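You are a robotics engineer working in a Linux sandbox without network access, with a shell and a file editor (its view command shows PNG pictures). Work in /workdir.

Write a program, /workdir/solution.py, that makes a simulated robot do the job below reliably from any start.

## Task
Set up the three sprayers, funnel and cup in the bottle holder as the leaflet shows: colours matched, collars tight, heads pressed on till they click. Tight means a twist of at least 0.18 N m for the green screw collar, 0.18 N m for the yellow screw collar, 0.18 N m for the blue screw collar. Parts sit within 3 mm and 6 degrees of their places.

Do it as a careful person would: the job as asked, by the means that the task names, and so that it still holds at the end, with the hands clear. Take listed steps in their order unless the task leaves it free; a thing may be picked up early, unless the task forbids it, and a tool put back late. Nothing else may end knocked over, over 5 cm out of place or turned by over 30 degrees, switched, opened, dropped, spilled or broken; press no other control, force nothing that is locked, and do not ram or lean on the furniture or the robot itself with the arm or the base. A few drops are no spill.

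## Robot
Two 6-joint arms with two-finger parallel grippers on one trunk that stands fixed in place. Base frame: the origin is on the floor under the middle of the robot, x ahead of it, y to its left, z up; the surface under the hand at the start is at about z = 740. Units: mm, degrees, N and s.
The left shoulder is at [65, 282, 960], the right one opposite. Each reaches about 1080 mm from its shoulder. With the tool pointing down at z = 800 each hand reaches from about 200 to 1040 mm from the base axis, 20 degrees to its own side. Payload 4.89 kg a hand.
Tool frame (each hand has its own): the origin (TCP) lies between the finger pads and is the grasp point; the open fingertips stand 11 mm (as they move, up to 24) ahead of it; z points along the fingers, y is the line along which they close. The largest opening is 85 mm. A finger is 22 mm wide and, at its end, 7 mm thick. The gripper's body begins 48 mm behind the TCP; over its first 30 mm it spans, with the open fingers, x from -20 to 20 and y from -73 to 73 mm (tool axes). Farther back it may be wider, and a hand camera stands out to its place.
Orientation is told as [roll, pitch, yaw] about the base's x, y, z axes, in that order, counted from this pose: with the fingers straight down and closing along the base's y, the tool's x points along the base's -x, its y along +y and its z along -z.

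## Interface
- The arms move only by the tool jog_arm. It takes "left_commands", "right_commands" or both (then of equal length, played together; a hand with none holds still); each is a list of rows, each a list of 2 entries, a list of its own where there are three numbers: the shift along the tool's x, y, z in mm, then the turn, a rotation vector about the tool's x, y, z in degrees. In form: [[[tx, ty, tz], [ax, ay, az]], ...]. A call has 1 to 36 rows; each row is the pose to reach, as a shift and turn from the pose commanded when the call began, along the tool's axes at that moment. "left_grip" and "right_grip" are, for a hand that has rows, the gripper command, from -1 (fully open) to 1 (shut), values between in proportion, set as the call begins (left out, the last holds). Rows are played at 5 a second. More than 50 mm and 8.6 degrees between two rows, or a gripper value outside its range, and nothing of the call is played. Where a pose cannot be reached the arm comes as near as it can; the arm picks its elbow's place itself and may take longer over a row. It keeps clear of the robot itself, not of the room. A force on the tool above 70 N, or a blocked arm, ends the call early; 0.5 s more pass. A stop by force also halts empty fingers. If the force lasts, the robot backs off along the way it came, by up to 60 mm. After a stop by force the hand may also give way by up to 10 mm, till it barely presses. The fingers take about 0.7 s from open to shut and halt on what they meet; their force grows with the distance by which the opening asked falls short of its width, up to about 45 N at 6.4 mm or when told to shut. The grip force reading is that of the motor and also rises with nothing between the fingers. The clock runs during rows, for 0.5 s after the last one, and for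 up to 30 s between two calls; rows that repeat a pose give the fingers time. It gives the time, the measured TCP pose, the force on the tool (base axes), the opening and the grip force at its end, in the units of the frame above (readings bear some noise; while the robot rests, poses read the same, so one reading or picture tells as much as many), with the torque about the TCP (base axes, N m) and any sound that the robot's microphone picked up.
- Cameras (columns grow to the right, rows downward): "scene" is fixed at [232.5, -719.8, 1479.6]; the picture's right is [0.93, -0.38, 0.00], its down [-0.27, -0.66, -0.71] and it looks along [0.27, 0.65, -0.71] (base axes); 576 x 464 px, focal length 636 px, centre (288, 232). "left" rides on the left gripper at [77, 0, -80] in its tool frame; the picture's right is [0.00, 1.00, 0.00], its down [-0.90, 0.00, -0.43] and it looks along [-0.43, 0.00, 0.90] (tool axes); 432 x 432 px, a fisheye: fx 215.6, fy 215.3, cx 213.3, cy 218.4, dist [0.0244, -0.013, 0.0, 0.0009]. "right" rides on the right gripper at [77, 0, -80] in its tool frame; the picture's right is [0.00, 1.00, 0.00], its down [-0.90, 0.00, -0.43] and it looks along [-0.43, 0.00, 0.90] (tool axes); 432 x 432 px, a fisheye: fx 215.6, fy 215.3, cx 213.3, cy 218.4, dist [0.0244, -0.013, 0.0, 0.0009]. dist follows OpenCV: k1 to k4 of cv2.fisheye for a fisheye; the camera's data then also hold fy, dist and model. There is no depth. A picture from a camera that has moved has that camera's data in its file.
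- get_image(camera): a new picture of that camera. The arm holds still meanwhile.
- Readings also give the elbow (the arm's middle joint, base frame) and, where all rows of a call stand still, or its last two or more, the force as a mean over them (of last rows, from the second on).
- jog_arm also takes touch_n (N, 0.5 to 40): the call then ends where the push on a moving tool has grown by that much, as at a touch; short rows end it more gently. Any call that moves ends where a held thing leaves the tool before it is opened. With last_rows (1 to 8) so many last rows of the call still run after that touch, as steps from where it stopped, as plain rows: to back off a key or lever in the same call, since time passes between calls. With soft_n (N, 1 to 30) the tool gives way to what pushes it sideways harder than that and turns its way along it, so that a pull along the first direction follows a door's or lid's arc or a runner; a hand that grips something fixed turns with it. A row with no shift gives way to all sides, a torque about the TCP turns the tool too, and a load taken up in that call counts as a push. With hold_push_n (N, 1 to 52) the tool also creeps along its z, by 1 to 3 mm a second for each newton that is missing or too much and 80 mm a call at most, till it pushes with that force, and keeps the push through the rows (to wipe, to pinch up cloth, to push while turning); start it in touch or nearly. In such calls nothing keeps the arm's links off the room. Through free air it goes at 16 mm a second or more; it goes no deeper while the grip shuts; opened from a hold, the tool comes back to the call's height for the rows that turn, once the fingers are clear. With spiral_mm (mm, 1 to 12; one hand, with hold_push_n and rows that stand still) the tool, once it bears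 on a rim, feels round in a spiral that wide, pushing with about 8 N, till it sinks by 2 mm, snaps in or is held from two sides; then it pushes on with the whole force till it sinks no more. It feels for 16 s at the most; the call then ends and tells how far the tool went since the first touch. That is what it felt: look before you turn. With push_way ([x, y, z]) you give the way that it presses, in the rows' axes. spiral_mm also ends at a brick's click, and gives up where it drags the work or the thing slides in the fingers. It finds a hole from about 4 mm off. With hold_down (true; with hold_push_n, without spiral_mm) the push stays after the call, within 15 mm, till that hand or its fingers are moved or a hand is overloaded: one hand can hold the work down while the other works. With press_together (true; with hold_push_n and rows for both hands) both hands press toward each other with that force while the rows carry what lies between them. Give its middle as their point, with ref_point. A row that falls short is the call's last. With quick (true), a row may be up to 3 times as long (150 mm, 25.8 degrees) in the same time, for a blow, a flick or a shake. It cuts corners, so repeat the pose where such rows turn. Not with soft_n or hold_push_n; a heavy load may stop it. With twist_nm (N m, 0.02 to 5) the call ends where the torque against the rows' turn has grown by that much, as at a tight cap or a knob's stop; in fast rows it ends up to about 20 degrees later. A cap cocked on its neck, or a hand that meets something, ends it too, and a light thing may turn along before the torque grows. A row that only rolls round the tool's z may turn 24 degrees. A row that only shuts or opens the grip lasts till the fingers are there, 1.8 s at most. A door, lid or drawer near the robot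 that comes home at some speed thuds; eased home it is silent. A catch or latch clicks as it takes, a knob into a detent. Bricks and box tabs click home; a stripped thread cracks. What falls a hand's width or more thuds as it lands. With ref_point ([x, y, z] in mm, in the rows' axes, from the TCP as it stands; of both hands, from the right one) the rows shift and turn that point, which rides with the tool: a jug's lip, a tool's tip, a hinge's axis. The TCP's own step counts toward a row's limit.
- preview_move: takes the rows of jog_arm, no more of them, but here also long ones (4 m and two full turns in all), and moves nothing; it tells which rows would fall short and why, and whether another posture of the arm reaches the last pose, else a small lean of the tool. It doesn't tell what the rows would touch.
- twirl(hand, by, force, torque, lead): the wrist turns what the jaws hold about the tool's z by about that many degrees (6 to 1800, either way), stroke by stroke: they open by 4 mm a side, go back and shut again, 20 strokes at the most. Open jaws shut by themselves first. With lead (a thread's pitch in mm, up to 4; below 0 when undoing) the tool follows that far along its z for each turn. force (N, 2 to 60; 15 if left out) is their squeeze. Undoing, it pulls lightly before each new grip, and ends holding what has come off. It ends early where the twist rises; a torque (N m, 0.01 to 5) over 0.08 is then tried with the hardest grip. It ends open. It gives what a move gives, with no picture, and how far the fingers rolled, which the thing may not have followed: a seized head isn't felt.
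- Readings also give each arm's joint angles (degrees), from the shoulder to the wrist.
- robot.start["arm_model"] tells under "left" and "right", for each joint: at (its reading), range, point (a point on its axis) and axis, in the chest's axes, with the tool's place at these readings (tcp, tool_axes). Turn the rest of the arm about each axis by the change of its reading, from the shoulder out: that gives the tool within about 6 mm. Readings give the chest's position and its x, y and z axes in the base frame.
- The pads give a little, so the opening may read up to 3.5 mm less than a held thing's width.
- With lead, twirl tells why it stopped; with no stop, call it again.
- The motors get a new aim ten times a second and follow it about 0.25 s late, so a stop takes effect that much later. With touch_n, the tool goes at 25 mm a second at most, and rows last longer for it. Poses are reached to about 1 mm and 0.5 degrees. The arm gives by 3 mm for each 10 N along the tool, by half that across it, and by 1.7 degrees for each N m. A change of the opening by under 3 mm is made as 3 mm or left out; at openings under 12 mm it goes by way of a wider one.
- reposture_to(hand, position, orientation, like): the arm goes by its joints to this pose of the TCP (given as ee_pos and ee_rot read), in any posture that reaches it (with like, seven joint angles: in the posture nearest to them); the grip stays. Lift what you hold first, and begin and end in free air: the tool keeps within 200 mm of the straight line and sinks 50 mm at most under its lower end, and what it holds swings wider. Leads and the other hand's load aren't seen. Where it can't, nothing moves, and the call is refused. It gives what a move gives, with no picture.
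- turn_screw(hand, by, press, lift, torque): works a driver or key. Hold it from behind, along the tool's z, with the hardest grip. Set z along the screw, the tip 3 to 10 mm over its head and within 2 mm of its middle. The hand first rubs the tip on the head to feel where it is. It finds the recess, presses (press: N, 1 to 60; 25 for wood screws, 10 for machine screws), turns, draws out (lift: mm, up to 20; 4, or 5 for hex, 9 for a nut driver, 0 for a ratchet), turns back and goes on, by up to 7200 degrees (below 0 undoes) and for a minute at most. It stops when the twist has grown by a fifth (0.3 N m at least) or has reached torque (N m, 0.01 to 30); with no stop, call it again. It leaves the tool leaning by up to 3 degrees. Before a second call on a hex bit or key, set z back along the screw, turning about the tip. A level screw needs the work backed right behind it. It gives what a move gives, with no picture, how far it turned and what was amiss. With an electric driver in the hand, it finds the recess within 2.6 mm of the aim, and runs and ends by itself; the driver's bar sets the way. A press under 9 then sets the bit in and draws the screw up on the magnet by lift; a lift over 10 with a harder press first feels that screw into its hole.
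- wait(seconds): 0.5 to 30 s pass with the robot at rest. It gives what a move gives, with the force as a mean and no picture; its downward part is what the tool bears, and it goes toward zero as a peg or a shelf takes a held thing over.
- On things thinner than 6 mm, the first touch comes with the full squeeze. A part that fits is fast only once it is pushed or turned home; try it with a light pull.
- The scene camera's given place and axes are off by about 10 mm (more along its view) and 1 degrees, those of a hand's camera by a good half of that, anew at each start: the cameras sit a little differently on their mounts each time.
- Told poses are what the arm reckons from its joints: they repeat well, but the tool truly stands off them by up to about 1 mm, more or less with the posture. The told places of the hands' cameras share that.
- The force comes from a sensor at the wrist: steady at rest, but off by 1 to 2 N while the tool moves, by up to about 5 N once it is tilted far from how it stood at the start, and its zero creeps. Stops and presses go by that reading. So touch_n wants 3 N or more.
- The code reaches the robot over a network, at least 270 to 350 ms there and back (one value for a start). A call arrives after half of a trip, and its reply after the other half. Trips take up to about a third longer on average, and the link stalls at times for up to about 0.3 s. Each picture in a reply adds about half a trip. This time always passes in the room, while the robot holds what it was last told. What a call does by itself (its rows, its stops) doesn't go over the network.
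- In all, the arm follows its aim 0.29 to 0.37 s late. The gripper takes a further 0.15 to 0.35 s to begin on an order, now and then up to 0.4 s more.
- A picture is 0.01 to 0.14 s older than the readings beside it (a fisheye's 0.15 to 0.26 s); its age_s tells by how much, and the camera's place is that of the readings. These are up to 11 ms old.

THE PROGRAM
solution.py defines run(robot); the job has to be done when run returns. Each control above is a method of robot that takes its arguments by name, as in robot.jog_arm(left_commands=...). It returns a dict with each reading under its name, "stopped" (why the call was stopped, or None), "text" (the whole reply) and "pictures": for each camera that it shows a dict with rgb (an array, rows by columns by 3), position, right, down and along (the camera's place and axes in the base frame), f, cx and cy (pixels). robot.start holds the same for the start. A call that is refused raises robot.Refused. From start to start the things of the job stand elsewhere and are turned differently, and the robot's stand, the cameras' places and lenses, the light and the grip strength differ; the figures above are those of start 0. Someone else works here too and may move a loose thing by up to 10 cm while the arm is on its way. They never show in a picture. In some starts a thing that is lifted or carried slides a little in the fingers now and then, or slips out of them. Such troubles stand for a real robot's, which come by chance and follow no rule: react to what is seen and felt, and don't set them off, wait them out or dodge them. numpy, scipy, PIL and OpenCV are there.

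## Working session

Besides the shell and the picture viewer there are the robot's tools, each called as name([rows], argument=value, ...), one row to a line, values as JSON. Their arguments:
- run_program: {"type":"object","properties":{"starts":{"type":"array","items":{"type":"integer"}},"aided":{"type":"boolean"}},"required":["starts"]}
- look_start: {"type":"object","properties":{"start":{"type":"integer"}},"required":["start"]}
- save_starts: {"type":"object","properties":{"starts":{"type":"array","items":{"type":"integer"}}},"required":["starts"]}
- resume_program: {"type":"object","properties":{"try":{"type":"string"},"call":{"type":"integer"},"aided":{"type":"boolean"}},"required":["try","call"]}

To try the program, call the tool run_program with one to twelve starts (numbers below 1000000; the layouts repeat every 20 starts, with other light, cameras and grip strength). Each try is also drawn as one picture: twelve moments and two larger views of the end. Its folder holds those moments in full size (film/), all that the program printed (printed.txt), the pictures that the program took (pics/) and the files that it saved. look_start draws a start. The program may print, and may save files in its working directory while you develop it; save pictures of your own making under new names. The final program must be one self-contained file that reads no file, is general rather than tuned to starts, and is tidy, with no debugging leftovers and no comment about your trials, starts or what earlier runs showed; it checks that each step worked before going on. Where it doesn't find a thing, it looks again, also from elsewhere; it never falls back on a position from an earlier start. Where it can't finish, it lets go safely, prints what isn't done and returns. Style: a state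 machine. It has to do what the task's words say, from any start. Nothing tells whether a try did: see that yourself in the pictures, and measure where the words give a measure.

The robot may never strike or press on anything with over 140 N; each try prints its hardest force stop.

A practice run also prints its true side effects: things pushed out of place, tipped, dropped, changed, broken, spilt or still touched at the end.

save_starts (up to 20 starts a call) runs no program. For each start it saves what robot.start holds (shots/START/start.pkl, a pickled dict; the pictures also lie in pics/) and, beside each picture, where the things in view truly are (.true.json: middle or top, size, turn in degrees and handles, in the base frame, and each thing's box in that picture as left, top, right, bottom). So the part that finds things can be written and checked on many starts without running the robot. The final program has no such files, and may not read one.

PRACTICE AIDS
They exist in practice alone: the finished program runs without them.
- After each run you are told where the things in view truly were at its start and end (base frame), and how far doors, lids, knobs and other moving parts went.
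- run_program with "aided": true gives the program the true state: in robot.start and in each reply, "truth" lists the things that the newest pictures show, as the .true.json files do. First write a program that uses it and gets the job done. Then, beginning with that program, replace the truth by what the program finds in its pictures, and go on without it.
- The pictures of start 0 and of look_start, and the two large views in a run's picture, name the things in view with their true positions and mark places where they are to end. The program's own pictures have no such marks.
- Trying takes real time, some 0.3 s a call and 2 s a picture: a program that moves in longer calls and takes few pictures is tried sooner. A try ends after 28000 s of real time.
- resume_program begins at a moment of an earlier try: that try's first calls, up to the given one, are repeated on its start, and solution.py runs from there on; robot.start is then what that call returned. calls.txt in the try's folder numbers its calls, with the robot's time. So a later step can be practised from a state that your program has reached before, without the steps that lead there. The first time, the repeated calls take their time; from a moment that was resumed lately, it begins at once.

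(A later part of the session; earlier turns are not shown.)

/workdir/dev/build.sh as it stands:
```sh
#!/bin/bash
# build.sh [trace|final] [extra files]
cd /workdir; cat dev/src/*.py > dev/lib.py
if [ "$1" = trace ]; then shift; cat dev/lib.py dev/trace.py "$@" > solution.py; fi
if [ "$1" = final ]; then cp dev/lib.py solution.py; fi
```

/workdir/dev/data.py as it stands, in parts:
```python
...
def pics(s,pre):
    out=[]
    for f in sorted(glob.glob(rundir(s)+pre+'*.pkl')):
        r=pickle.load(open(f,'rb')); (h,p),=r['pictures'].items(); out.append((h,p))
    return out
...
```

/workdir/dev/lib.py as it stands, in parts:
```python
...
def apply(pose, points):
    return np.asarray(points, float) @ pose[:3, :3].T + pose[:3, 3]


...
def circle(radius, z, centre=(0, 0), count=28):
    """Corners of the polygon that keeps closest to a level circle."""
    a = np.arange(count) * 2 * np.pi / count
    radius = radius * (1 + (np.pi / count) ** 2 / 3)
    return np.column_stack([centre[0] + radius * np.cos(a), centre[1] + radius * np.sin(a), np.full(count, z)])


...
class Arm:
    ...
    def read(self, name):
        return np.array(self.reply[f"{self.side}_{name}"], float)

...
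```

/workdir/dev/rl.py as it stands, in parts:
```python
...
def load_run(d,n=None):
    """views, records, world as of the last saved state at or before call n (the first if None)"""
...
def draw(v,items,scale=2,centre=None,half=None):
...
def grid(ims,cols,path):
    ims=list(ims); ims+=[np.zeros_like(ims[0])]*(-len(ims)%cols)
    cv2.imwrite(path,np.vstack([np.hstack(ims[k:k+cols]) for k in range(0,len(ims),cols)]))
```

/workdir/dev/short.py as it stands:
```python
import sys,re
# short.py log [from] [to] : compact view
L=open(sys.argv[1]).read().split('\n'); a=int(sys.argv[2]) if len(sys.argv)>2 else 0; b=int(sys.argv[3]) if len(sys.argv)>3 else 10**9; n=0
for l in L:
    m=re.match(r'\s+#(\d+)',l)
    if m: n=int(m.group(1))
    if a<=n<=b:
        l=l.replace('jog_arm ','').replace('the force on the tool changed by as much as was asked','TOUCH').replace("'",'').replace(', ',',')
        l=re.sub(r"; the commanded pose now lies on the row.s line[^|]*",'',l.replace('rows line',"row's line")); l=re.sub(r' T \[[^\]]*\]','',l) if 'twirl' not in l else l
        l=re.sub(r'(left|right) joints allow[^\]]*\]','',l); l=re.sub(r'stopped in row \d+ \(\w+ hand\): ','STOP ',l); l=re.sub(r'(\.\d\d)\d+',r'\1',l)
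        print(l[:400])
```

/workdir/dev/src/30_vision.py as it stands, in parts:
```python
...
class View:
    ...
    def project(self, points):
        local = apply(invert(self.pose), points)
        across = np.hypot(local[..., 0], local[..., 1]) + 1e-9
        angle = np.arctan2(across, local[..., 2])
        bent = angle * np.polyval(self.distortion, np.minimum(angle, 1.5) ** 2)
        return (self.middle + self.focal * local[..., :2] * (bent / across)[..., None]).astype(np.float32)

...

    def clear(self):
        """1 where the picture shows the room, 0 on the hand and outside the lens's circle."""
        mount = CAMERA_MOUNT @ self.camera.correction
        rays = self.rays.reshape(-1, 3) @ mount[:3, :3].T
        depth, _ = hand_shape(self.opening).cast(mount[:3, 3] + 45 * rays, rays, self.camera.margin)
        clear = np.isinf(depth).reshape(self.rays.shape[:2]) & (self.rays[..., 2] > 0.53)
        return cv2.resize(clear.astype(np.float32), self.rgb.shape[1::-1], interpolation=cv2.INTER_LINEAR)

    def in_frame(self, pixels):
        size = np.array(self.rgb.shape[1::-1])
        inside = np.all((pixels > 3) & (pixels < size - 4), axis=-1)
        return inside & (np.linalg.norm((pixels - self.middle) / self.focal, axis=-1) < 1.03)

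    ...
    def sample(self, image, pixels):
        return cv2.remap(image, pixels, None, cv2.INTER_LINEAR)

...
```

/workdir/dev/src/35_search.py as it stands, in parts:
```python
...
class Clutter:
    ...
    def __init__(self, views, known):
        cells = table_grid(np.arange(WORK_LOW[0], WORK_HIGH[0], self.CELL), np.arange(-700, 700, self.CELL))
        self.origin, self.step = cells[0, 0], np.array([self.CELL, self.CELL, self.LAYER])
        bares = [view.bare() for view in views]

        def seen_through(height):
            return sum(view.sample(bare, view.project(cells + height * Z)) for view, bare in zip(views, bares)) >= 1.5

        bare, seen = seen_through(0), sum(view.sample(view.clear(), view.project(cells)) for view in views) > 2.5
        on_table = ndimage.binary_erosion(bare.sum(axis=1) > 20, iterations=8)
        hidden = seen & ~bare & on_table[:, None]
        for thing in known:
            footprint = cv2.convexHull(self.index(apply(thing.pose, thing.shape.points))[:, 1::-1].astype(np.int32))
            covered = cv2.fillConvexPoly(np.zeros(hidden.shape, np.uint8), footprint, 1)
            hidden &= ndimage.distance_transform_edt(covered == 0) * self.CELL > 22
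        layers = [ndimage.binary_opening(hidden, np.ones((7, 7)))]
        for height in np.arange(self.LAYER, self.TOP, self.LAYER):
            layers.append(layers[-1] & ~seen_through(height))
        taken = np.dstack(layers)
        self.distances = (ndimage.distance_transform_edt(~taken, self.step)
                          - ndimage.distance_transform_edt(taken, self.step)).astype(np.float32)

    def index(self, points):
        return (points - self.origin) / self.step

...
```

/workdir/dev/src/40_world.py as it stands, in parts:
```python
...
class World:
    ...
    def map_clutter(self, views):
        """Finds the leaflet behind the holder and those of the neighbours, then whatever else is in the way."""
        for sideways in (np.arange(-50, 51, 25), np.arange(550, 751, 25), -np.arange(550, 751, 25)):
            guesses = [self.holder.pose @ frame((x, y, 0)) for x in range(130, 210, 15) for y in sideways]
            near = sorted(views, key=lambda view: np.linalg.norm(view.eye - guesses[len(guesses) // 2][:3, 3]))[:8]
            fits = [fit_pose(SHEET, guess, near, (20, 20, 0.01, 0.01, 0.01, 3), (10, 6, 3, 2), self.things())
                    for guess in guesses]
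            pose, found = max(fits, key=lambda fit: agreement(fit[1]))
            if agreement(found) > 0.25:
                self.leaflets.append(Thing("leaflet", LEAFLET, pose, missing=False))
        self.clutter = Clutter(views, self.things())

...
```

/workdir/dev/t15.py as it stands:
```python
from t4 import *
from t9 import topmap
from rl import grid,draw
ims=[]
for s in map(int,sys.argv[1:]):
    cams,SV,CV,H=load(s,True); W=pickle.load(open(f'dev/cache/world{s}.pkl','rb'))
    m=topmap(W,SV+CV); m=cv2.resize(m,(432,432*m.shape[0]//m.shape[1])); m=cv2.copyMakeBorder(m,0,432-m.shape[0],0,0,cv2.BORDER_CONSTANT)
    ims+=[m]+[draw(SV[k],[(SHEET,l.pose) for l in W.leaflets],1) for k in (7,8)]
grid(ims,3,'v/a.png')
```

View /workdir/v/a.png

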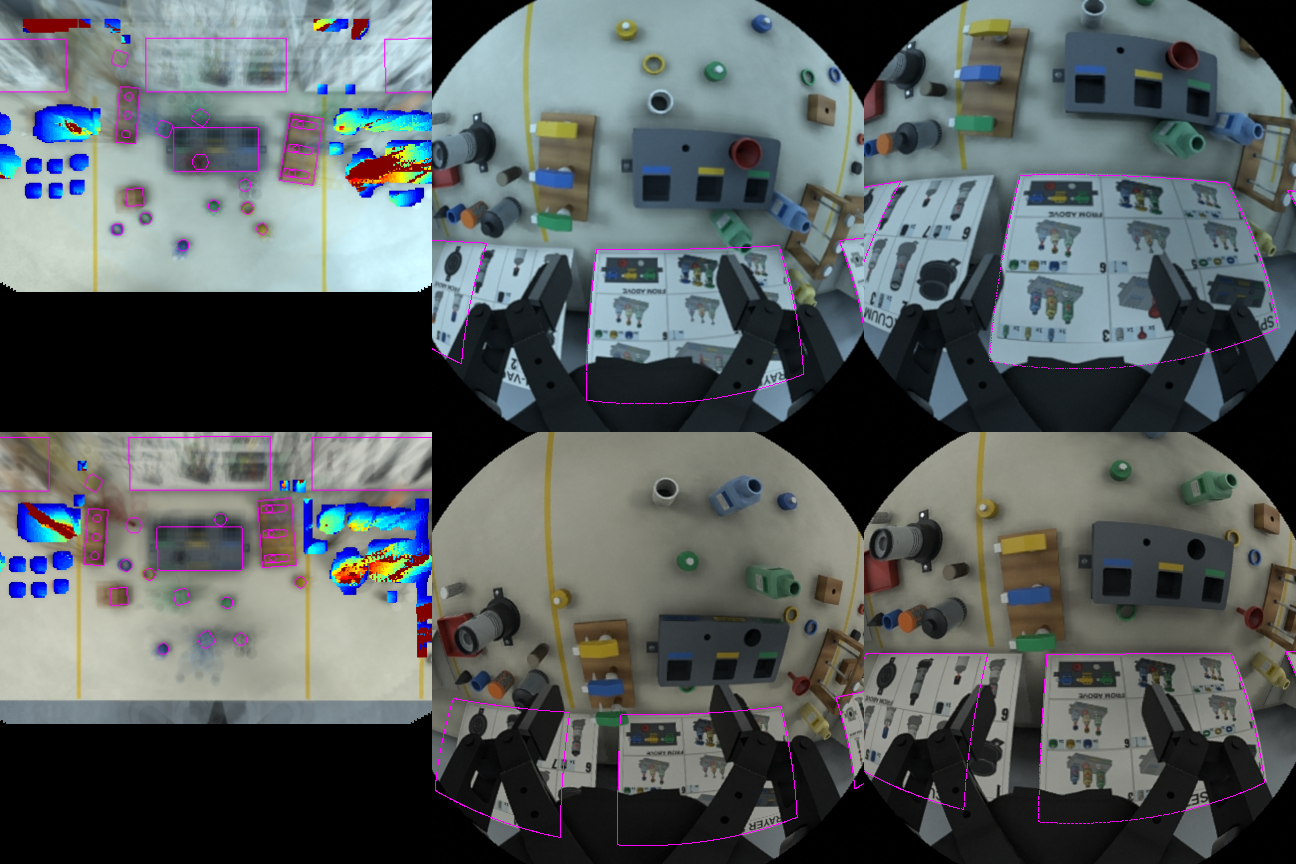

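```bash
cd /workdir && cat > dev/ed.py <<'EOF'
def sub(f,a,b,n=1):
    f='/workdir/dev/src/'+f if '/' not in f else f
    s=open(f).read(); assert s.count(a)>=1,(f,a); assert n==0 or s.count(a)==1,('many',f,a); open(f,'w').write(s.replace(a,b))
def between(f,a,b,new):
    f='/workdir/dev/src/'+f
    s=open(f).read(); i=s.index(a); j=s.index(b,i) if b else len(s); open(f,'w').write(s[:i]+new+s[j:])
EOF
cd dev && python - <<'EOF'
from ed import *
sub('40_world.py','np.arange(550, 751, 25), -np.arange(550, 751, 25)','np.arange(450, 701, 25), -np.arange(450, 701, 25)')
sub('35_search.py','''        bare, seen = seen_through(0), sum(view.sample(view.clear(), view.project(cells)) for view in views) > 2.5
''','''        bare, seen = seen_through(0), sum(view.sample(view.clear(known), view.project(cells)) for view in views) > 2.5
''')
sub('30_vision.py','''    def clear(self):
        """1 where the picture shows the room, 0 on the hand and outside the lens's circle."""''','''    def clear(self, things=()):
        """1 where the picture shows the room, 0 on the hand, on these things and outside the lens's circle."""''')
sub('30_vision.py','''        return cv2.resize(clear.astype(np.float32), self.rgb.shape[1::-1], interpolation=cv2.INTER_LINEAR)
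''','''        clear = cv2.resize(clear.astype(np.float32), self.rgb.shape[1::-1], interpolation=cv2.INTER_LINEAR)
        for pixels in (self.project(apply(thing.pose, thing.shape.skin)) for thing in things):
            if self.in_frame(pixels).any():
                cv2.fillConvexPoly(clear, cv2.convexHull(pixels[self.in_frame(pixels)].astype(np.int32)), 0)
        return clear
''')
EOF
cd ..; bash dev/build.sh trace; (OMP_NUM_THREADS=1 python dev/t13.py 21 26 > v/a.txt 2>&1 &  OMP_NUM_THREADS=1 python dev/t13.py 25 30 > v/b.txt 2>&1; wait; cat v/a.txt v/b.txt); python dev/t15.py 21 26
```

```text
21 40 s 89 81 66 88 90 84 81 91 91 83 88 81 71 70 97 91 95 85 85 91 [(175.0, 0.0), (173.0, 664.0), (174.0, -471.0)]
    4 s funn 0.1l, cup 0.1r, bott 0.1l, bott 0.2l, bott 0.3l, ring 0.0l, ring 0.1r, ring 0.2l, tube 0.0l, tube 0.1l, tube 0.3l, coll 0.1r, coll 0.1l, coll 0.1r, head 0.1r, head 0.1r, head 0.3r
26 41 s 85 57 60 91 86 74 84 88 91 80 93 74 69 64 95 80 95 86 80 88 [(177.0, -1.0), (175.0, 667.0), (175.0, -474.0)]
    7 s funn 0.1l, cup 0.1l, ring 4.3r STAGE, bott 0.0l, bott 0.2r, bott 2.9l L6, ring 0.2l, ring 0.2l, ring 0.3l, tube 0.1l, tube 0.3l, tube 0.4l, coll 0.1l, coll 0.4l, coll 0.4r, head 0.3r, head 0.7l, head 4.0r L24
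25 39 s 90 52 57 93 54 80 89 87 81 66 92 80 77 75 94 87 95 93 92 95 [(177.0, -1.0), (174.0, 667.0), (174.0, -473.0)]
    5 s funn 0.0l, cup 0.2l, bott 0.0l, bott 0.2l, bott 0.2l, ring 0.1l, ring 0.3l, ring 0.3l, tube 0.1l, tube 0.1l, tube 0.3l, coll 0.1l, coll 0.3r, coll 0.8l L6, head 0.4r, head 0.6l, head 3.3l L36
30 41 s 89 70 59 91 73 83 86 87 93 66 93 79 68 63 96 89 86 89 84 87 [(163.0, -2.0), (173.0, 664.0), (175.0, -472.0)]
    9 s funn 0.1l, cup 0.1r, bott 0.0l, bott 0.2r, bott 0.6l L6, ring 0.0r, ring 0.1l, ring 0.1l, tube 0.0l, tube 0.1l, tube 0.2l, coll 0.1l, coll 0.3l, coll 1.3r, head 0.1r, head 0.1r, head 1.1r L6
```

View /workdir/v/a.png

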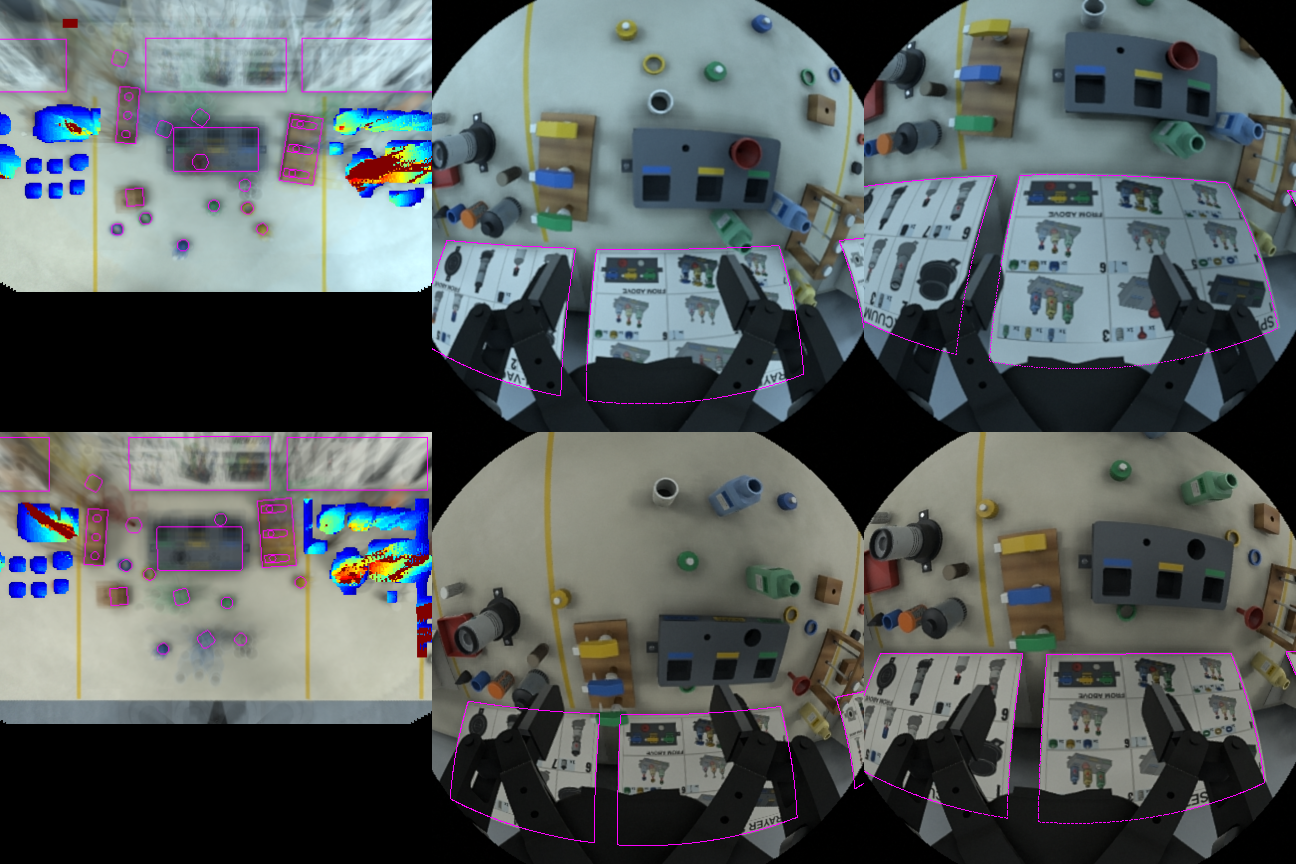

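run_program(starts=[0,1,2,5,6,9], aided=true)

```text
start 0: the program crashed; ended at 643 s after 208 calls; force stops 0; side effects: none; picture: runs/013_start0/film.png
truly, at the start (base frame, mm): green bottle middle [544.0, 104.0, 800.0], turned -115.0 degrees; green neck ring middle [748.0, 93.0, 745.0], turned 78.0 degrees; dip tube middle [654.0, 275.0, 811.0], turned -83.0 degrees; yellow bottle middle [853.0, 294.0, 800.0], turned 60.0 degrees; yellow neck ring middle [755.0, 182.0, 745.0], turned 42.0 degrees; dip tube middle [710.0, 282.0, 811.0], turned -83.0 degrees; blue bottle middle [417.0, 73.0, 800.0], turned 102.0 degrees; blue neck ring middle [581.0, 290.0, 745.0], turned 31.0 degrees; dip tube middle [767.0, 290.0, 811.0], turned -83.0 degrees; dosing cup middle [406.0, -359.0, 768.0], turned -149.0 degrees; small red funnel middle [486.0, -72.0, 771.0], turned -116.0 degrees; green screw collar middle [556.0, -37.0, 757.0], turned 171.0 degrees; green spray head middle [703.0, -259.0, 796.0], turned -89.0 degrees; yellow screw collar middle [598.0, -145.0, 757.0], turned 112.0 degrees; yellow spray head middle [553.0, -261.0, 796.0], turned -89.0 degrees; blue screw collar middle [505.0, 326.0, 757.0], turned -35.0 degrees
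truly, at the end (base frame, mm): green bottle middle [681.0, 91.0, 806.0], turned -90.0 degrees; dip tube middle [654.0, 275.0, 811.0], turned -83.0 degrees; yellow bottle middle [681.0, 0.0, 806.0], turned 90.0 degrees; dip tube middle [710.0, 282.0, 811.0], turned -83.0 degrees; blue bottle middle [680.0, -89.0, 806.0], turned 90.0 degrees; blue neck ring middle [581.0, 290.0, 745.0], turned 31.0 degrees; dip tube middle [767.0, 290.0, 811.0], turned -83.0 degrees; dosing cup middle [613.0, 45.0, 774.0], turned -104.0 degrees; small red funnel middle [613.0, -45.0, 782.0], turned -116.0 degrees; green screw collar middle [556.0, -37.0, 757.0], turned 171.0 degrees; green spray head middle [703.0, -259.0, 796.0], turned -89.0 degrees; yellow screw collar middle [457.0, 91.0, 757.0], turned 135.0 degrees; yellow spray head middle [553.0, -261.0, 796.0], turned -89.0 degrees; blue screw collar middle [505.0, 326.0, 757.0], turned -35.0 degrees; blue spray head middle [628.0, -260.0, 796.0], turned -89.0 degrees; funnel block middle [505.0, 245.0, 756.0], turned -90.0 degrees
The yellow neck ring is no longer where it was.
The yellow neck ring has slid in the fingers.
The yellow neck ring has slid in the fingers.
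The yellow neck ring is not in the fingers.
Traceback (most recent call last):
  File "solution.py", line 1629, in run
    if t: log('   believed',p.name,p.middle,'tilt %.0f'%angle_between(p.pose[:3,2],Z),'MISSING'*p.missing,'truth',t['centre'],t.get('foot_top_z'),'yaw',t.get('yaw'),'tilt',t.get('tilt'))
                                                                                      ~~~~~~~~~^~~~~~~~~~
TypeError: can't multiply sequence by non-int of type 'numpy.bool'

start 1: the program ran to its end; ended at 1132 s after 352 calls; force stops 0; side effects: none; picture: runs/013_start1/film.png
truly, at the start (base frame, mm): green bottle middle [747.0, 46.0, 800.0], turned -37.0 degrees; green neck ring middle [442.0, 212.0, 745.0], turned -6.0 degrees; dip tube middle [697.0, 271.0, 811.0], turned -94.0 degrees; yellow bottle middle [925.0, 290.0, 800.0], turned 71.0 degrees; yellow neck ring middle [473.0, -94.0, 745.0], turned 3.0 degrees; dip tube middle [754.0, 267.0, 811.0], turned -94.0 degrees; blue bottle middle [711.0, 156.0, 800.0], turned -18.0 degrees; blue neck ring middle [409.0, 298.0, 745.0], turned 152.0 degrees; dip tube middle [811.0, 263.0, 811.0], turned -94.0 degrees; dosing cup middle [543.0, -86.0, 768.0], turned 17.0 degrees; small red funnel middle [612.0, 49.0, 777.0], turned -116.0 degrees; green screw collar middle [480.0, 7.0, 757.0], turned 122.0 degrees; green spray head middle [725.0, -263.0, 796.0], turned -99.0 degrees; yellow screw collar middle [410.0, -138.0, 757.0], turned -175.0 degrees; yellow spray head middle [577.0, -240.0, 796.0], turned -99.0 degrees; blue screw collar middle [361.0, 100.0, 757.0], turned 127.0 degrees
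truly, at the end (base frame, mm): green bottle middle [680.0, 90.0, 806.0], turned -89.0 degrees; green neck ring middle [680.0, 90.0, 849.0], turned -4.0 degrees; dip tube middle [680.0, -90.0, 816.0], turned -117.0 degrees; yellow bottle middle [680.0, 1.0, 806.0], turned 91.0 degrees; yellow neck ring middle [680.0, 0.0, 849.0], turned 5.0 degrees; blue bottle middle [680.0, -90.0, 806.0], turned -88.0 degrees; blue neck ring middle [681.0, -89.0, 849.0], turned 125.0 degrees; dosing cup middle [613.0, 45.0, 774.0], turned 31.0 degrees; small red funnel middle [613.0, -45.0, 782.0], turned -133.0 degrees; green screw collar middle [680.0, 90.0, 874.0], turned 68.0 degrees; green spray head middle [680.0, 79.0, 897.0], turned -90.0 degrees; yellow screw collar middle [680.0, 1.0, 874.0], turned 165.0 degrees; yellow spray head middle [680.0, -10.0, 897.0], turned -90.0 degrees; blue screw collar middle [680.0, -90.0, 874.0], turned 78.0 degrees; blue spray head middle [680.0, -101.0, 897.0], turned -90.0 degrees; vacuum motor unit middle [580.0, -450.0, 808.0], turned -90.0 degrees
The yellow bottle has slid in the fingers.
The blue neck ring has slid in the fingers.
The green screw collar is not in the fingers.
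The yellow spray head has slid in the fingers.
The sprayer set is complete.

start 2: the program ran to its end; ended at 934 s after 301 calls; force stops 0; side effects: none; picture: runs/013_start2/film.png
truly, at the start (base frame, mm): green bottle middle [763.0, -21.0, 800.0], turned -146.0 degrees; green neck ring middle [481.0, 15.0, 745.0], turned -108.0 degrees; dip tube middle [704.0, 337.0, 811.0], turned -125.0 degrees; yellow bottle middle [745.0, 145.0, 800.0], turned 118.0 degrees; yellow neck ring middle [498.0, 183.0, 745.0], turned -4.0 degrees; dip tube middle [750.0, 304.0, 811.0], turned -125.0 degrees; blue bottle middle [455.0, 333.0, 800.0], turned -115.0 degrees; blue neck ring middle [349.0, 51.0, 745.0], turned 57.0 degrees; dip tube middle [797.0, 271.0, 811.0], turned -125.0 degrees; dosing cup middle [549.0, -110.0, 768.0], turned -151.0 degrees; small red funnel middle [585.0, 300.0, 771.0], turned -134.0 degrees; green screw collar middle [388.0, -125.0, 757.0], turned -168.0 degrees; green spray head middle [701.0, -200.0, 796.0], turned -80.0 degrees; yellow screw collar middle [565.0, -6.0, 757.0], turned 131.0 degrees; yellow spray head middle [553.0, -225.0, 796.0], turned -80.0 degrees; blue screw collar middle [448.0, -50.0, 757.0], turned -150.0 degrees
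truly, at the end (base frame, mm): green bottle middle [680.0, 91.0, 806.0], turned -89.0 degrees; green neck ring middle [680.0, 91.0, 849.0], turned -92.0 degrees; yellow bottle middle [680.0, 0.0, 806.0], turned 92.0 degrees; yellow neck ring middle [679.0, 0.0, 849.0], turned 43.0 degrees; dip tube middle [680.0, 1.0, 816.0], turned -147.0 degrees; blue bottle middle [680.0, -89.0, 806.0], turned -88.0 degrees; blue neck ring middle [680.0, -89.0, 849.0], turned 28.0 degrees; dosing cup middle [613.0, 46.0, 774.0], turned -136.0 degrees; small red funnel middle [613.0, -45.0, 782.0], turned -165.0 degrees; green screw collar middle [680.0, 91.0, 874.0], turned -151.0 degrees; green spray head middle [680.0, 80.0, 897.0], turned -90.0 degrees; yellow screw collar middle [680.0, 0.0, 874.0], turned 144.0 degrees; yellow spray head middle [680.0, -11.0, 897.0], turned -90.0 degrees; blue screw collar middle [680.0, -89.0, 874.0], turned -179.0 degrees; blue spray head middle [680.0, -100.0, 897.0], turned -90.0 degrees; vacuum motor unit middle [580.0, -450.0, 808.0], turned -90.0 degrees
The blue bottle has slid in the fingers.
The sprayer set is complete.

start 5: the program ran to its end; ended at 909 s after 296 calls; force stops 0; side effects: none; picture: runs/013_start5/film.png
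truly, at the start (base frame, mm): green bottle middle [657.0, 205.0, 800.0], turned 77.0 degrees; green neck ring middle [790.0, 263.0, 745.0], turned -106.0 degrees; dip tube middle [761.0, 365.0, 811.0], turned -68.0 degrees; yellow bottle middle [875.0, 177.0, 800.0], turned 28.0 degrees; yellow neck ring middle [688.0, 284.0, 745.0], turned 117.0 degrees; dip tube middle [814.0, 387.0, 811.0], turned -68.0 degrees; blue bottle middle [508.0, 351.0, 800.0], turned 130.0 degrees; blue neck ring middle [856.0, 260.0, 745.0], turned -114.0 degrees; dip tube middle [866.0, 408.0, 811.0], turned -68.0 degrees; dosing cup middle [544.0, -193.0, 768.0], turned -139.0 degrees; small red funnel middle [560.0, 232.0, 771.0], turned 33.0 degrees; green screw collar middle [840.0, -58.0, 757.0], turned -20.0 degrees; green spray head middle [858.0, -165.0, 796.0], turned -89.0 degrees; yellow screw collar middle [658.0, 130.0, 757.0], turned -32.0 degrees; yellow spray head middle [708.0, -169.0, 796.0], turned -89.0 degrees; blue screw collar middle [545.0, -110.0, 757.0], turned 39.0 degrees
truly, at the end (base frame, mm): green bottle middle [780.0, 191.0, 806.0], turned 91.0 degrees; green neck ring middle [780.0, 190.0, 849.0], turned 121.0 degrees; yellow bottle middle [780.0, 101.0, 806.0], turned 0.0 degrees; yellow neck ring middle [780.0, 100.0, 849.0], turned 102.0 degrees; blue bottle middle [780.0, 11.0, 806.0], turned 90.0 degrees; blue neck ring middle [780.0, 11.0, 849.0], turned -128.0 degrees; dosing cup middle [713.0, 144.0, 774.0], turned -110.0 degrees; small red funnel middle [713.0, 55.0, 782.0], turned 18.0 degrees; green screw collar middle [780.0, 191.0, 874.0], turned -32.0 degrees; green spray head middle [780.0, 180.0, 897.0], turned -90.0 degrees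; yellow screw collar middle [780.0, 101.0, 874.0], turned -64.0 degrees; yellow spray head middle [780.0, 90.0, 897.0], turned -90.0 degrees; blue screw collar middle [780.0, 11.0, 874.0], turned 26.0 degrees; blue spray head middle [780.0, 0.0, 897.0], turned -90.0 degrees; new filter middle [600.0, -460.0, 770.0], turned -90.0 degrees; vacuum motor unit middle [680.0, -350.0, 808.0], turned -90.0 degrees
The blue dip tube has slid in the fingers.
The sprayer set is complete.

start 6: the program ran to its end; ended at 1016 s after 318 calls; force stops 0; side effects: none; picture: runs/013_start6/film.png
truly, at the start (base frame, mm): green bottle middle [604.0, 105.0, 800.0], turned 14.0 degrees; green neck ring middle [837.0, -13.0, 745.0], turned 28.0 degrees; dip tube middle [728.0, 366.0, 811.0], turned -93.0 degrees; yellow bottle middle [948.0, 370.0, 800.0], turned -120.0 degrees; yellow neck ring middle [672.0, 202.0, 745.0], turned -38.0 degrees; dip tube middle [785.0, 363.0, 811.0], turned -93.0 degrees; blue bottle middle [475.0, 31.0, 800.0], turned 123.0 degrees; blue neck ring middle [698.0, 273.0, 745.0], turned -1.0 degrees; dip tube middle [842.0, 359.0, 811.0], turned -93.0 degrees; dosing cup middle [476.0, -73.0, 768.0], turned -129.0 degrees; small red funnel middle [820.0, 248.0, 771.0], turned -157.0 degrees; green screw collar middle [587.0, -32.0, 757.0], turned 103.0 degrees; green spray head middle [870.0, -172.0, 796.0], turned -86.0 degrees; yellow screw collar middle [648.0, -253.0, 757.0], turned 116.0 degrees; yellow spray head middle [720.0, -181.0, 796.0], turned -86.0 degrees; blue screw collar middle [446.0, 160.0, 757.0], turned -151.0 degrees
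truly, at the end (base frame, mm): green bottle middle [780.0, 141.0, 806.0], turned 0.0 degrees; green neck ring middle [779.0, 141.0, 849.0], turned 73.0 degrees; yellow bottle middle [780.0, 51.0, 806.0], turned -179.0 degrees; yellow neck ring middle [780.0, 51.0, 849.0], turned -22.0 degrees; blue bottle middle [780.0, -39.0, 806.0], turned 90.0 degrees; blue neck ring middle [779.0, -39.0, 849.0], turned -59.0 degrees; dosing cup middle [713.0, 94.0, 774.0], turned -99.0 degrees; small red funnel middle [713.0, 5.0, 782.0], turned -172.0 degrees; green screw collar middle [780.0, 141.0, 874.0], turned 99.0 degrees; green spray head middle [780.0, 130.0, 897.0], turned -90.0 degrees; yellow screw collar middle [780.0, 51.0, 874.0], turned 132.0 degrees; yellow spray head middle [780.0, 40.0, 897.0], turned -90.0 degrees; blue screw collar middle [780.0, -40.0, 874.0], turned 176.0 degrees; blue spray head middle [780.0, -50.0, 897.0], turned -90.0 degrees; new filter middle [600.0, -510.0, 770.0], turned -90.0 degrees; vacuum motor unit middle [680.0, -400.0, 808.0], turned -90.0 degrees
The blue spray head has slid in the fingers.
The blue spray head has slid in the fingers.
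The blue spray head has slid in the fingers.
The sprayer set is complete.

start 9: the program ran to its end; ended at 990 s after 308 calls; force stops 0; side effects: none; picture: runs/013_start9/film.png
truly, at the start (base frame, mm): green bottle middle [546.0, 70.0, 800.0], turned -165.0 degrees; green neck ring middle [406.0, -92.0, 745.0], turned -171.0 degrees; dip tube middle [632.0, 150.0, 811.0], turned -78.0 degrees; yellow bottle middle [832.0, 273.0, 800.0], turned -157.0 degrees; yellow neck ring middle [509.0, -83.0, 745.0], turned 71.0 degrees; dip tube middle [688.0, 162.0, 811.0], turned -78.0 degrees; blue bottle middle [511.0, -193.0, 800.0], turned 142.0 degrees; blue neck ring middle [753.0, -205.0, 745.0], turned 54.0 degrees; dip tube middle [743.0, 174.0, 811.0], turned -78.0 degrees; dosing cup middle [377.0, -261.0, 768.0], turned 76.0 degrees; small red funnel middle [311.0, 36.0, 771.0], turned 104.0 degrees; green screw collar middle [476.0, -448.0, 757.0], turned -167.0 degrees; green spray head middle [677.0, -326.0, 796.0], turned -96.0 degrees; yellow screw collar middle [735.0, -119.0, 757.0], turned -162.0 degrees; yellow spray head middle [528.0, -310.0, 796.0], turned -96.0 degrees; blue screw collar middle [468.0, 38.0, 757.0], turned 144.0 degrees
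truly, at the end (base frame, mm): green bottle middle [680.0, -10.0, 806.0], turned -179.0 degrees; green neck ring middle [680.0, -9.0, 849.0], turned -170.0 degrees; dip tube middle [681.0, -189.0, 816.0], turned -105.0 degrees; yellow bottle middle [680.0, -100.0, 806.0], turned -90.0 degrees; yellow neck ring middle [681.0, -99.0, 849.0], turned 58.0 degrees; dip tube middle [680.0, -100.0, 816.0], turned -88.0 degrees; blue bottle middle [680.0, -189.0, 806.0], turned 91.0 degrees; blue neck ring middle [680.0, -190.0, 849.0], turned 39.0 degrees; dip tube middle [679.0, -9.0, 816.0], turned -105.0 degrees; dosing cup middle [612.0, -55.0, 774.0], turned 93.0 degrees; small red funnel middle [613.0, -145.0, 782.0], turned 75.0 degrees; green screw collar middle [680.0, -10.0, 874.0], turned -128.0 degrees; green spray head middle [680.0, -20.0, 897.0], turned -90.0 degrees; yellow screw collar middle [680.0, -100.0, 874.0], turned 134.0 degrees; yellow spray head middle [679.0, -111.0, 897.0], turned -90.0 degrees; blue screw collar middle [680.0, -189.0, 874.0], turned 113.0 degrees
The yellow spray head has slid in the fingers.
The sprayer set is complete.
```

View /workdir/runs/013_start6/film.png

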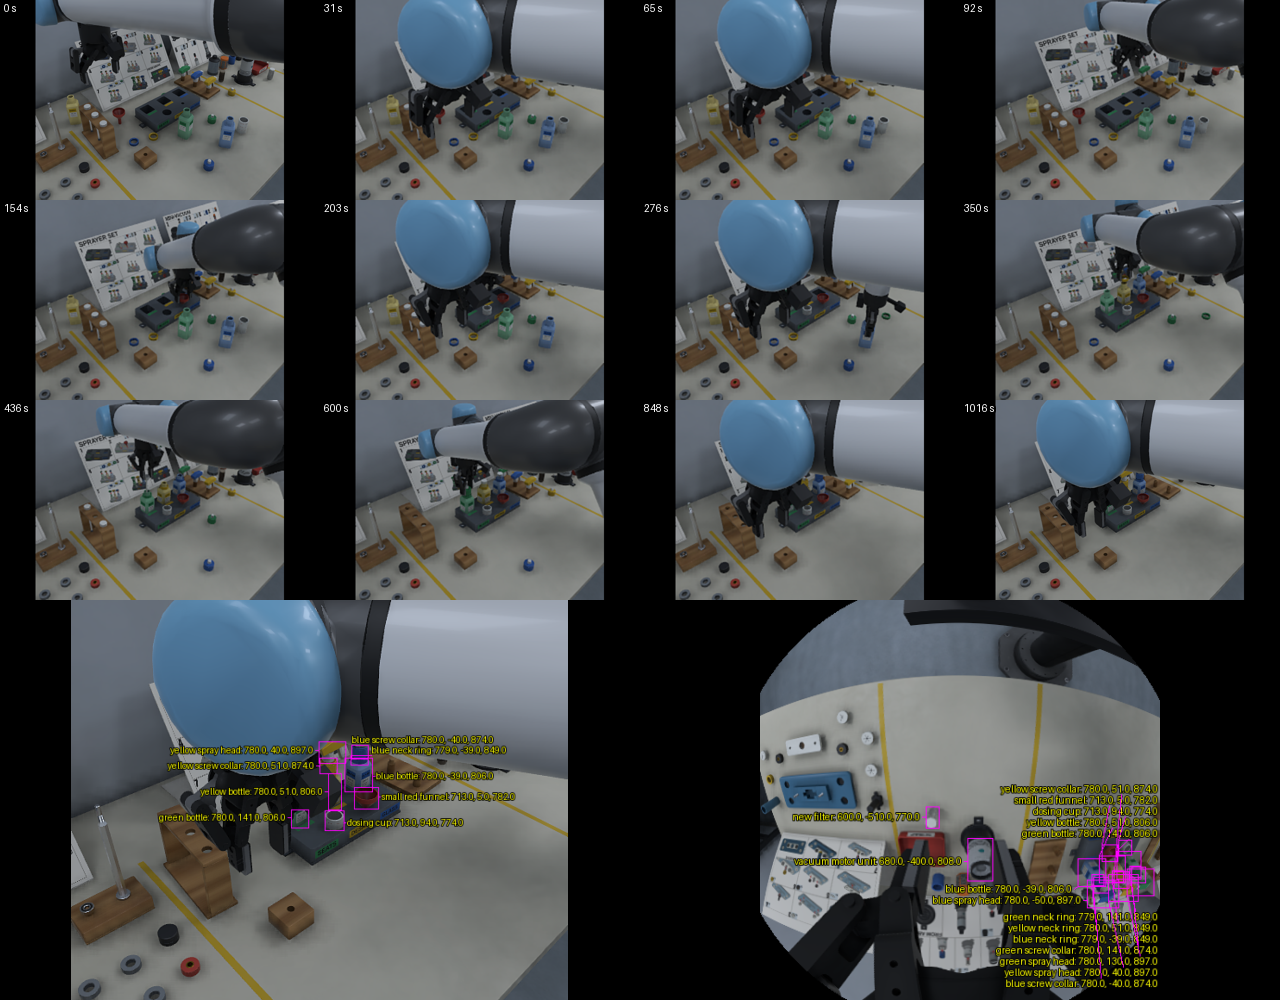

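```bash
cd /workdir && sed -i "s/'MISSING'\*p.missing/'MISSING'*bool(p.missing)/" dev/trace.py && python dev/short.py runs/013_start0/log.txt 135 208 | cut -c1-260; tail -30 runs/013_start6/printed.txt | cut -c1-600
```

```text
   #135 left 16 {} t 393.5 [641.3,39.5,938.8] [0.3,-15.0,-45.1] F [1.8,1.8,-1.3] op 50.4 
   #136 picture 52 left
   #137 left 19 {} t 398.8 [641.7,-38.2,938.8] [0.1,-14.9,45.2] F [1.9,1.0,-0.4] op 50.4 
   #138 picture 53 left
   #139 left 15 {} t 403.2 [708.1,-45.8,939.0] [0.0,-15.0,119.9] F [-0.2,-0.1,1.3] op 50.4 
   #140 picture 54 left
   #141 left 22 {} t 416.9 [665.0,-72.6,938.9] [-0.6,7.5,-2.7] F [0.1,1.4,0.6] op 50.4 
   #142 left 21 {} t 422.1 [625.4,-96.3,939.0] [0.0,-15.0,-120.0] F [-0.5,1.7,0.1] op 50.4 
   #143 picture 55 left
   #144 left 16 {} t 426.7 [558.6,-105.1,939.1] [-0.1,-15.1,-44.9] F [1.5,1.8,-0.9] op 50.4 
   #145 picture 56 left
   #146 left 19 {} t 432.0 [558.4,-183.3,938.8] [0.1,-15.2,45.0] F [1.6,1.2,-0.9] op 50.4 
   #147 picture 57 left
   #148 left 15 {} t 436.5 [601.4,-150.2,946.6] [0.2,0.3,120.0] F [0.3,-0.1,-0.5] op 50.4 
   #149 picture 58 left
   #150 left 17 {} t 451.2 [522.7,159.2,1026.6] [-0.1,0.2,48.3] F [0.6,0.1,-0.3] op 50.4 
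   #151 left 16 {} t 455.4 [448.6,449.5,1101.4] [0.1,0.2,0.4] F [0.5,-0.2,-0.7] op 50.4 
   #152 right 14 {} t 459.2 [542.2,-360.9,1019.6] [-6.9,-3.4,-56.9] F [1.1,-0.2,-0.6] op 59.2 
   #153 right 14 {} t 463.0 [636.9,-273.1,938.9] [0.2,-14.9,-120.0] F [1.4,-0.2,-1.2] op 59.2 
   #154 picture 59 right
   #155 right 15 {} t 467.5 [570.5,-282.0,939.4] [0.0,-15.1,-44.9] F [1.6,-0.2,-1.1] op 59.2 
   #156 picture 60 right
   #157 right 19 {} t 472.8 [604.0,-326.2,947.2] [0.0,-0.1,45.1] F [0.3,0.4,-1.1] op 59.2 
   #158 picture 61 right
   #159 right 15 {} t 477.2 [599.8,-305.1,1004.5] [0.1,10.1,120.0] F [0.5,-0.4,-1.5] op 59.2 
   #160 picture 62 right
   believed yellow neck ring [ 597.8 -143.5  755.6] tilt 45  truth [755.0,182.0,745.0] [740.0,750.0] yaw 42.0 tilt 0
CHOOSE yellow neck ring cpu 108
   plan yellow neck ring 2.79 right pick [ 605.4 -153.7  774.4] hold 0 leans [23,30] place 0.0 [679.9   0.8 844. ] tilt 45
APPROACH yellow neck ring cpu 109
   #161 right 20 {right_grip: -0.17} t 494.1 [602.7,-224.8,954.8] [2.8,8.4,11.1] F [0.3,-1.1,-1.0] op 50.4 
   #162 right 19 {right_grip: -0.17} t 498.8 [605.6,-154.2,839.5] [-21.1,10.4,-90.9] F [-0.3,-0.6,0.6] op 50.4 
   #163 picture 63 right
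   believed yellow neck ring [ 597.9 -144.   755.6] tilt 45  truth [755.0,182.0,745.0] [740.0,750.0] yaw 42.0 tilt 0
GRIP yellow neck ring cpu 109
   #164 right 14 {touch_n: 6} t 503.1 [605.4,-154.4,774.3] [-21.2,10.0,-91.4] F [-0.3,-0.2,0.5] op 50.4 
   #165 right 2 {right_grip: 1.0} t 505.1 [605.4,-154.1,775.8] [-21.2,10.0,-91.5] F [-0.5,-0.8,2.8] op 34.4 
   #166 picture 64 right
   believed yellow neck ring [ 597.9 -144.   755.6] tilt 45  truth [755.0,182.0,745.0] [740.0,750.0] yaw 42.0 tilt 0
CARRY yellow neck ring cpu 109
   #167 right 3 {} t 507.2 [605.1,-154.3,804.5] [-21.3,10.0,-91.5] F [-0.1,-0.6,-0.4] op 34.0 
   #168 right 14 {} t 511.2 [636.4,-85.7,910.2] [11.1,7.1,-34.5] F [-1.4,-0.6,-0.4] op 34.0 
   #169 right 13 {} t 514.8 [674.9,-2.1,910.8] [0.1,-30.5,30.1] F [-1.5,-0.1,1.4] op 34.0 
ALIGN yellow neck ring cpu 109
   #170 picture 65 right
   PRINT The yellow neck ring has slid in the fingers.
   believed yellow neck ring [681.2   2.3 879.7] tilt 23  truth [755.0,182.0,745.0] [740.0,750.0] yaw 42.0 tilt 0
INSERT yellow neck ring cpu 110
   #171 right 14 {touch_n: 6} t 518.0 [684.3,3.9,912.2] [-0.3,-8.3,30.3] F [0.0,0.2,0.4] op 33.6 STOP TOUCH
   #172 right 5 {hold_push_n: 9,spiral_mm: 5} t 535.6 [686.0,9.7,911.1] [-0.2,-7.3,30.3] F [-1.1,-1.1,7.5] op 33.2 the right tool went since the first touch: [1.5,4.9,-0.1]
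   #173 right 1 {} t 536.8 [686.2,10.2,912.9] [0.0,-7.4,30.2] F [0.4,-0.3,-0.7] op 33.2 
ALIGN yellow neck ring cpu 110
   #174 picture 66 right
   PRINT The yellow neck ring has slid in the fingers.
   believed yellow neck ring [681.6   8.3 874.1] tilt 23  truth [755.0,182.0,745.0] [740.0,750.0] yaw 42.0 tilt 0
INSERT yellow neck ring cpu 111
   #175 right 16 {touch_n: 6} t 540.8 [670.4,-2.8,914.4] [0.2,-30.4,29.9] F [-2.8,1.4,5.1] op 24.4 STOP TOUCH
   PRINT The yellow neck ring is not in the fingers.
   #176 right 2 {right_grip: -0.17} t 543.0 [670.4,-2.9,914.5] [0.2,-30.5,29.9] F [-1.0,0.2,-1.2] op 50.0 
   #177 right 4 {} t 544.8 [670.9,-3.2,977.2] [-0.2,-30.1,30.1] F [-1.4,-0.5,-0.8] op 50.0 
CHOOSE yellow neck ring cpu 111
SEARCH yellow neck ring cpu 111
   #178 right 14 {} t 548.6 [689.0,22.7,957.4] [7.0,-6.0,-46.1] F [-0.2,-0.9,-0.2] op 50.0 
   #179 right 14 {} t 552.4 [707.1,50.1,938.0] [-0.1,-14.9,-120.2] F [0.9,-0.4,-0.8] op 50.0 
   #180 picture 67 right
   #181 right 15 {} t 556.9 [639.9,41.5,939.3] [0.0,-14.9,-45.1] F [0.6,-0.2,-1.6] op 50.0 
   #182 picture 68 right
   #183 right 19 {} t 562.1 [640.1,-36.5,939.3] [-0.1,-15.1,45.0] F [-0.8,-0.1,-0.2] op 50.0 
   #184 picture 69 right
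   #185 right 16 {} t 566.8 [706.5,-45.2,938.9] [0.2,-15.1,120.1] F [-0.6,-0.1,0.6] op 50.0 
   #186 picture 70 right
   #187 right 26 {} t 580.3 [450.5,-449.9,1100.1] [0.0,-0.2,0.1] F [0.0,0.8,-1.4] op 50.0 
   #188 left 26 {} t 586.5 [835.5,141.7,938.3] [-0.1,-15.0,-119.7] F [-0.5,1.2,0.4] op 50.4 
   #189 picture 71 left
   #190 left 16 {} t 591.2 [769.2,132.7,939.6] [0.1,-15.0,-45.0] F [1.9,2.0,-1.5] op 50.4 
   #191 picture 72 left
   #192 left 19 {} t 596.5 [768.9,54.4,938.4] [0.0,-14.7,45.1] F [1.7,0.3,-1.1] op 50.4 
   #193 picture 73 left
   #194 left 15 {} t 601.0 [810.7,87.2,947.2] [-0.1,-0.3,120.1] F [0.2,0.0,-1.0] op 50.4 
   #195 picture 74 left
   believed yellow neck ring [807.5  93.7 757.2] tilt 90  truth [755.0,182.0,745.0] [740.0,750.0] yaw 42.0 tilt 0
CHOOSE yellow neck ring cpu 128
   plan yellow neck ring 8.14 left pick [808.6  93.7 776.1] hold 0 leans [0,0] place 8.0 [453.5  83.5 757.7] tilt 90
APPROACH yellow neck ring cpu 129
   #196 left 23 {left_grip: -0.17} t 618.1 [808.8,93.7,841.0] [0.0,0.1,1.2] F [0.6,0.7,0.1] op 50.4 
   #197 picture 75 left
   believed yellow neck ring [807.8  93.5 757.2] tilt 90  truth [755.0,182.0,745.0] [740.0,750.0] yaw 42.0 tilt 0
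GRIP yellow neck ring cpu 129
   #198 left 13 {touch_n: 6} t 622.2 [809.0,93.5,776.9] [0.0,0.0,2.7] F [0.5,1.0,-0.3] op 50.4 
   #199 left 2 {left_grip: 1.0} t 624.2 [809.0,93.5,776.8] [0.0,0.0,2.7] F [0.3,1.3,0.3] op 32.1 
   #200 picture 76 left
   believed yellow neck ring [807.8  93.5 757.2] tilt 90  truth [755.0,182.0,745.0] [740.0,750.0] yaw 42.0 tilt 0
CARRY yellow neck ring cpu 129
   #201 left 3 {} t 626.3 [809.3,93.8,806.0] [0.0,0.0,2.7] F [0.3,1.0,-0.3] op 32.1 
   #202 left 17 {} t 631.0 [621.3,86.1,926.1] [0.0,-0.3,-67.7] F [1.0,0.9,-0.2] op 32.1 
   #203 left 17 {} t 635.4 [449.3,79.2,790.3] [-0.2,0.3,-135.0] F [-0.1,1.3,-0.4] op 32.1 
ALIGN yellow neck ring cpu 129
   #204 picture 77 left
   believed yellow neck ring [450.1  80.4 771.3] tilt 90  truth [755.0,182.0,745.0] [740.0,750.0] yaw 42.0 tilt 0
INSERT yellow neck ring cpu 130
   #205 left 6 {touch_n: 6} t 638.6 [449.0,79.5,776.5] [0.0,-0.2,-135.0] F [0.6,0.3,1.1] op 32.1 STOP TOUCH
RELEASE yellow neck ring cpu 130
   #206 left 2 {left_grip: -0.17} t 640.4 [449.0,79.5,776.5] [0.0,-0.2,-135.0] F [0.3,0.7,0.2] op 50.0 
   #207 left 4 {} t 642.1 [448.8,79.3,841.3] [0.1,-0.2,-135.0] F [-0.2,0.1,-0.7] op 50.0 
CHECK yellow neck ring cpu 130
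   #208 picture 78 left

The blue spray head has slid in the fingers.
The blue spray head has slid in the fingers.
The blue spray head has slid in the fingers.
The sprayer set is complete.
```

```bash
cd /workdir && python dev/short.py runs/013_start0/log.txt 108 134 | cut -c1-260; cat > dev/t17.py <<'EOF'
# t17.py RUN n pics... : draws the world as of call n on these pictures
from rl import *
V,R,W=load_run(sys.argv[1],int(sys.argv[2]))
ks=list(map(int,sys.argv[3:]))
grid([draw(V[k],[(t.shape,t.pose) for t in W.parts if not t.missing],1 if len(ks)>4 else 2 if len(ks)<2 else 1) for k in ks],min(len(ks),3),'v/a.png')
EOF
```

```text
   #108 left 15 {touch_n: 6} t 299.0 [680.8,0.9,832.6] [0.3,-0.3,-0.1] F [0.6,0.1,1.4] op 41.6 STOP TOUCH
RELEASE yellow bottle cpu 57
   #109 left 2 {left_grip: -0.38} t 300.9 [680.7,0.9,832.6] [0.3,-0.3,-0.1] F [0.3,0.2,0.7] op 59.2 
   #110 left 4 {} t 302.7 [680.5,0.8,897.4] [0.3,-0.3,-0.1] F [0.2,0.4,-0.6] op 59.2 
CHECK yellow bottle cpu 57
   #111 picture 41 left
   believed yellow bottle [679.9   1.3 806.5] tilt 0  truth [680.0,1.0,806.0] [746.0,867.0] yaw 90.0 tilt 0
CHOOSE yellow bottle cpu 57
CHOOSE yellow bottle cpu 57
   plan yellow neck ring 0.09 left pick [754.9 182.8 765.2] hold 0 leans [0,0] place 0.0 [679.9   0.8 844. ] tilt 0
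APPROACH yellow neck ring cpu 58
   #112 left 12 {left_grip: -0.17} t 307.3 [754.6,183.3,830.8] [-0.2,-0.1,30.0] F [0.5,0.8,-0.6] op 50.4 
   #113 picture 42 left
   PRINT The yellow neck ring is no longer where it was.
   believed yellow neck ring [754.9 182.8 745.3] tilt 0 MISSING truth [755.0,182.0,745.0] [740.0,750.0] yaw 42.0 tilt 0
CHOOSE yellow neck ring cpu 58
SEARCH yellow neck ring cpu 58
   #114 left 15 {} t 311.9 [767.6,205.9,923.7] [-7.0,-1.5,-42.3] F [0.2,0.2,-0.1] op 50.4 
   #115 left 15 {} t 315.8 [782.8,230.3,939.3] [-0.1,-14.9,-119.8] F [0.0,0.1,0.0] op 50.4 
   #116 picture 43 left
   #117 left 16 {} t 320.5 [716.0,221.9,938.7] [-0.2,-15.2,-44.8] F [1.5,1.5,-0.7] op 50.4 
   #118 picture 44 left
   #119 left 20 {} t 326.0 [716.1,143.9,939.0] [-0.1,-15.2,45.1] F [1.1,0.2,-1.1] op 50.4 
   #120 picture 45 left
   #121 left 15 {} t 330.5 [782.1,135.1,938.4] [0.0,-14.8,119.9] F [-0.5,-1.3,0.7] op 50.4 
   #122 picture 46 left
   #123 left 24 {} t 346.6 [797.2,279.7,968.4] [1.7,6.6,-2.5] F [0.1,-0.1,0.4] op 50.4 
   #124 left 23 {} t 352.2 [812.7,418.8,995.9] [0.1,-10.2,-120.2] F [0.1,1.1,-0.1] op 50.4 
   #125 picture 47 left
   #126 left 16 {} t 356.9 [773.7,366.1,947.4] [0.2,0.0,-45.2] F [0.5,1.1,0.6] op 50.4 
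   #127 picture 48 left
   #128 left 19 {} t 362.2 [739.1,321.5,938.9] [0.2,-15.0,45.2] F [1.8,0.5,-0.6] op 50.4 
   #129 picture 49 left
   #130 left 15 {} t 366.7 [805.7,313.3,939.0] [-0.1,-14.9,119.9] F [0.1,-0.4,1.2] op 50.4 
   #131 picture 50 left
   #132 left 21 {} t 383.9 [755.5,178.0,938.9] [-0.8,7.7,-2.8] F [-0.4,0.2,0.8] op 50.4 
   #133 left 20 {} t 388.9 [708.6,48.6,938.9] [0.0,-15.1,-119.8] F [-0.6,1.7,0.6] op 50.4 
   #134 picture 51 left
```

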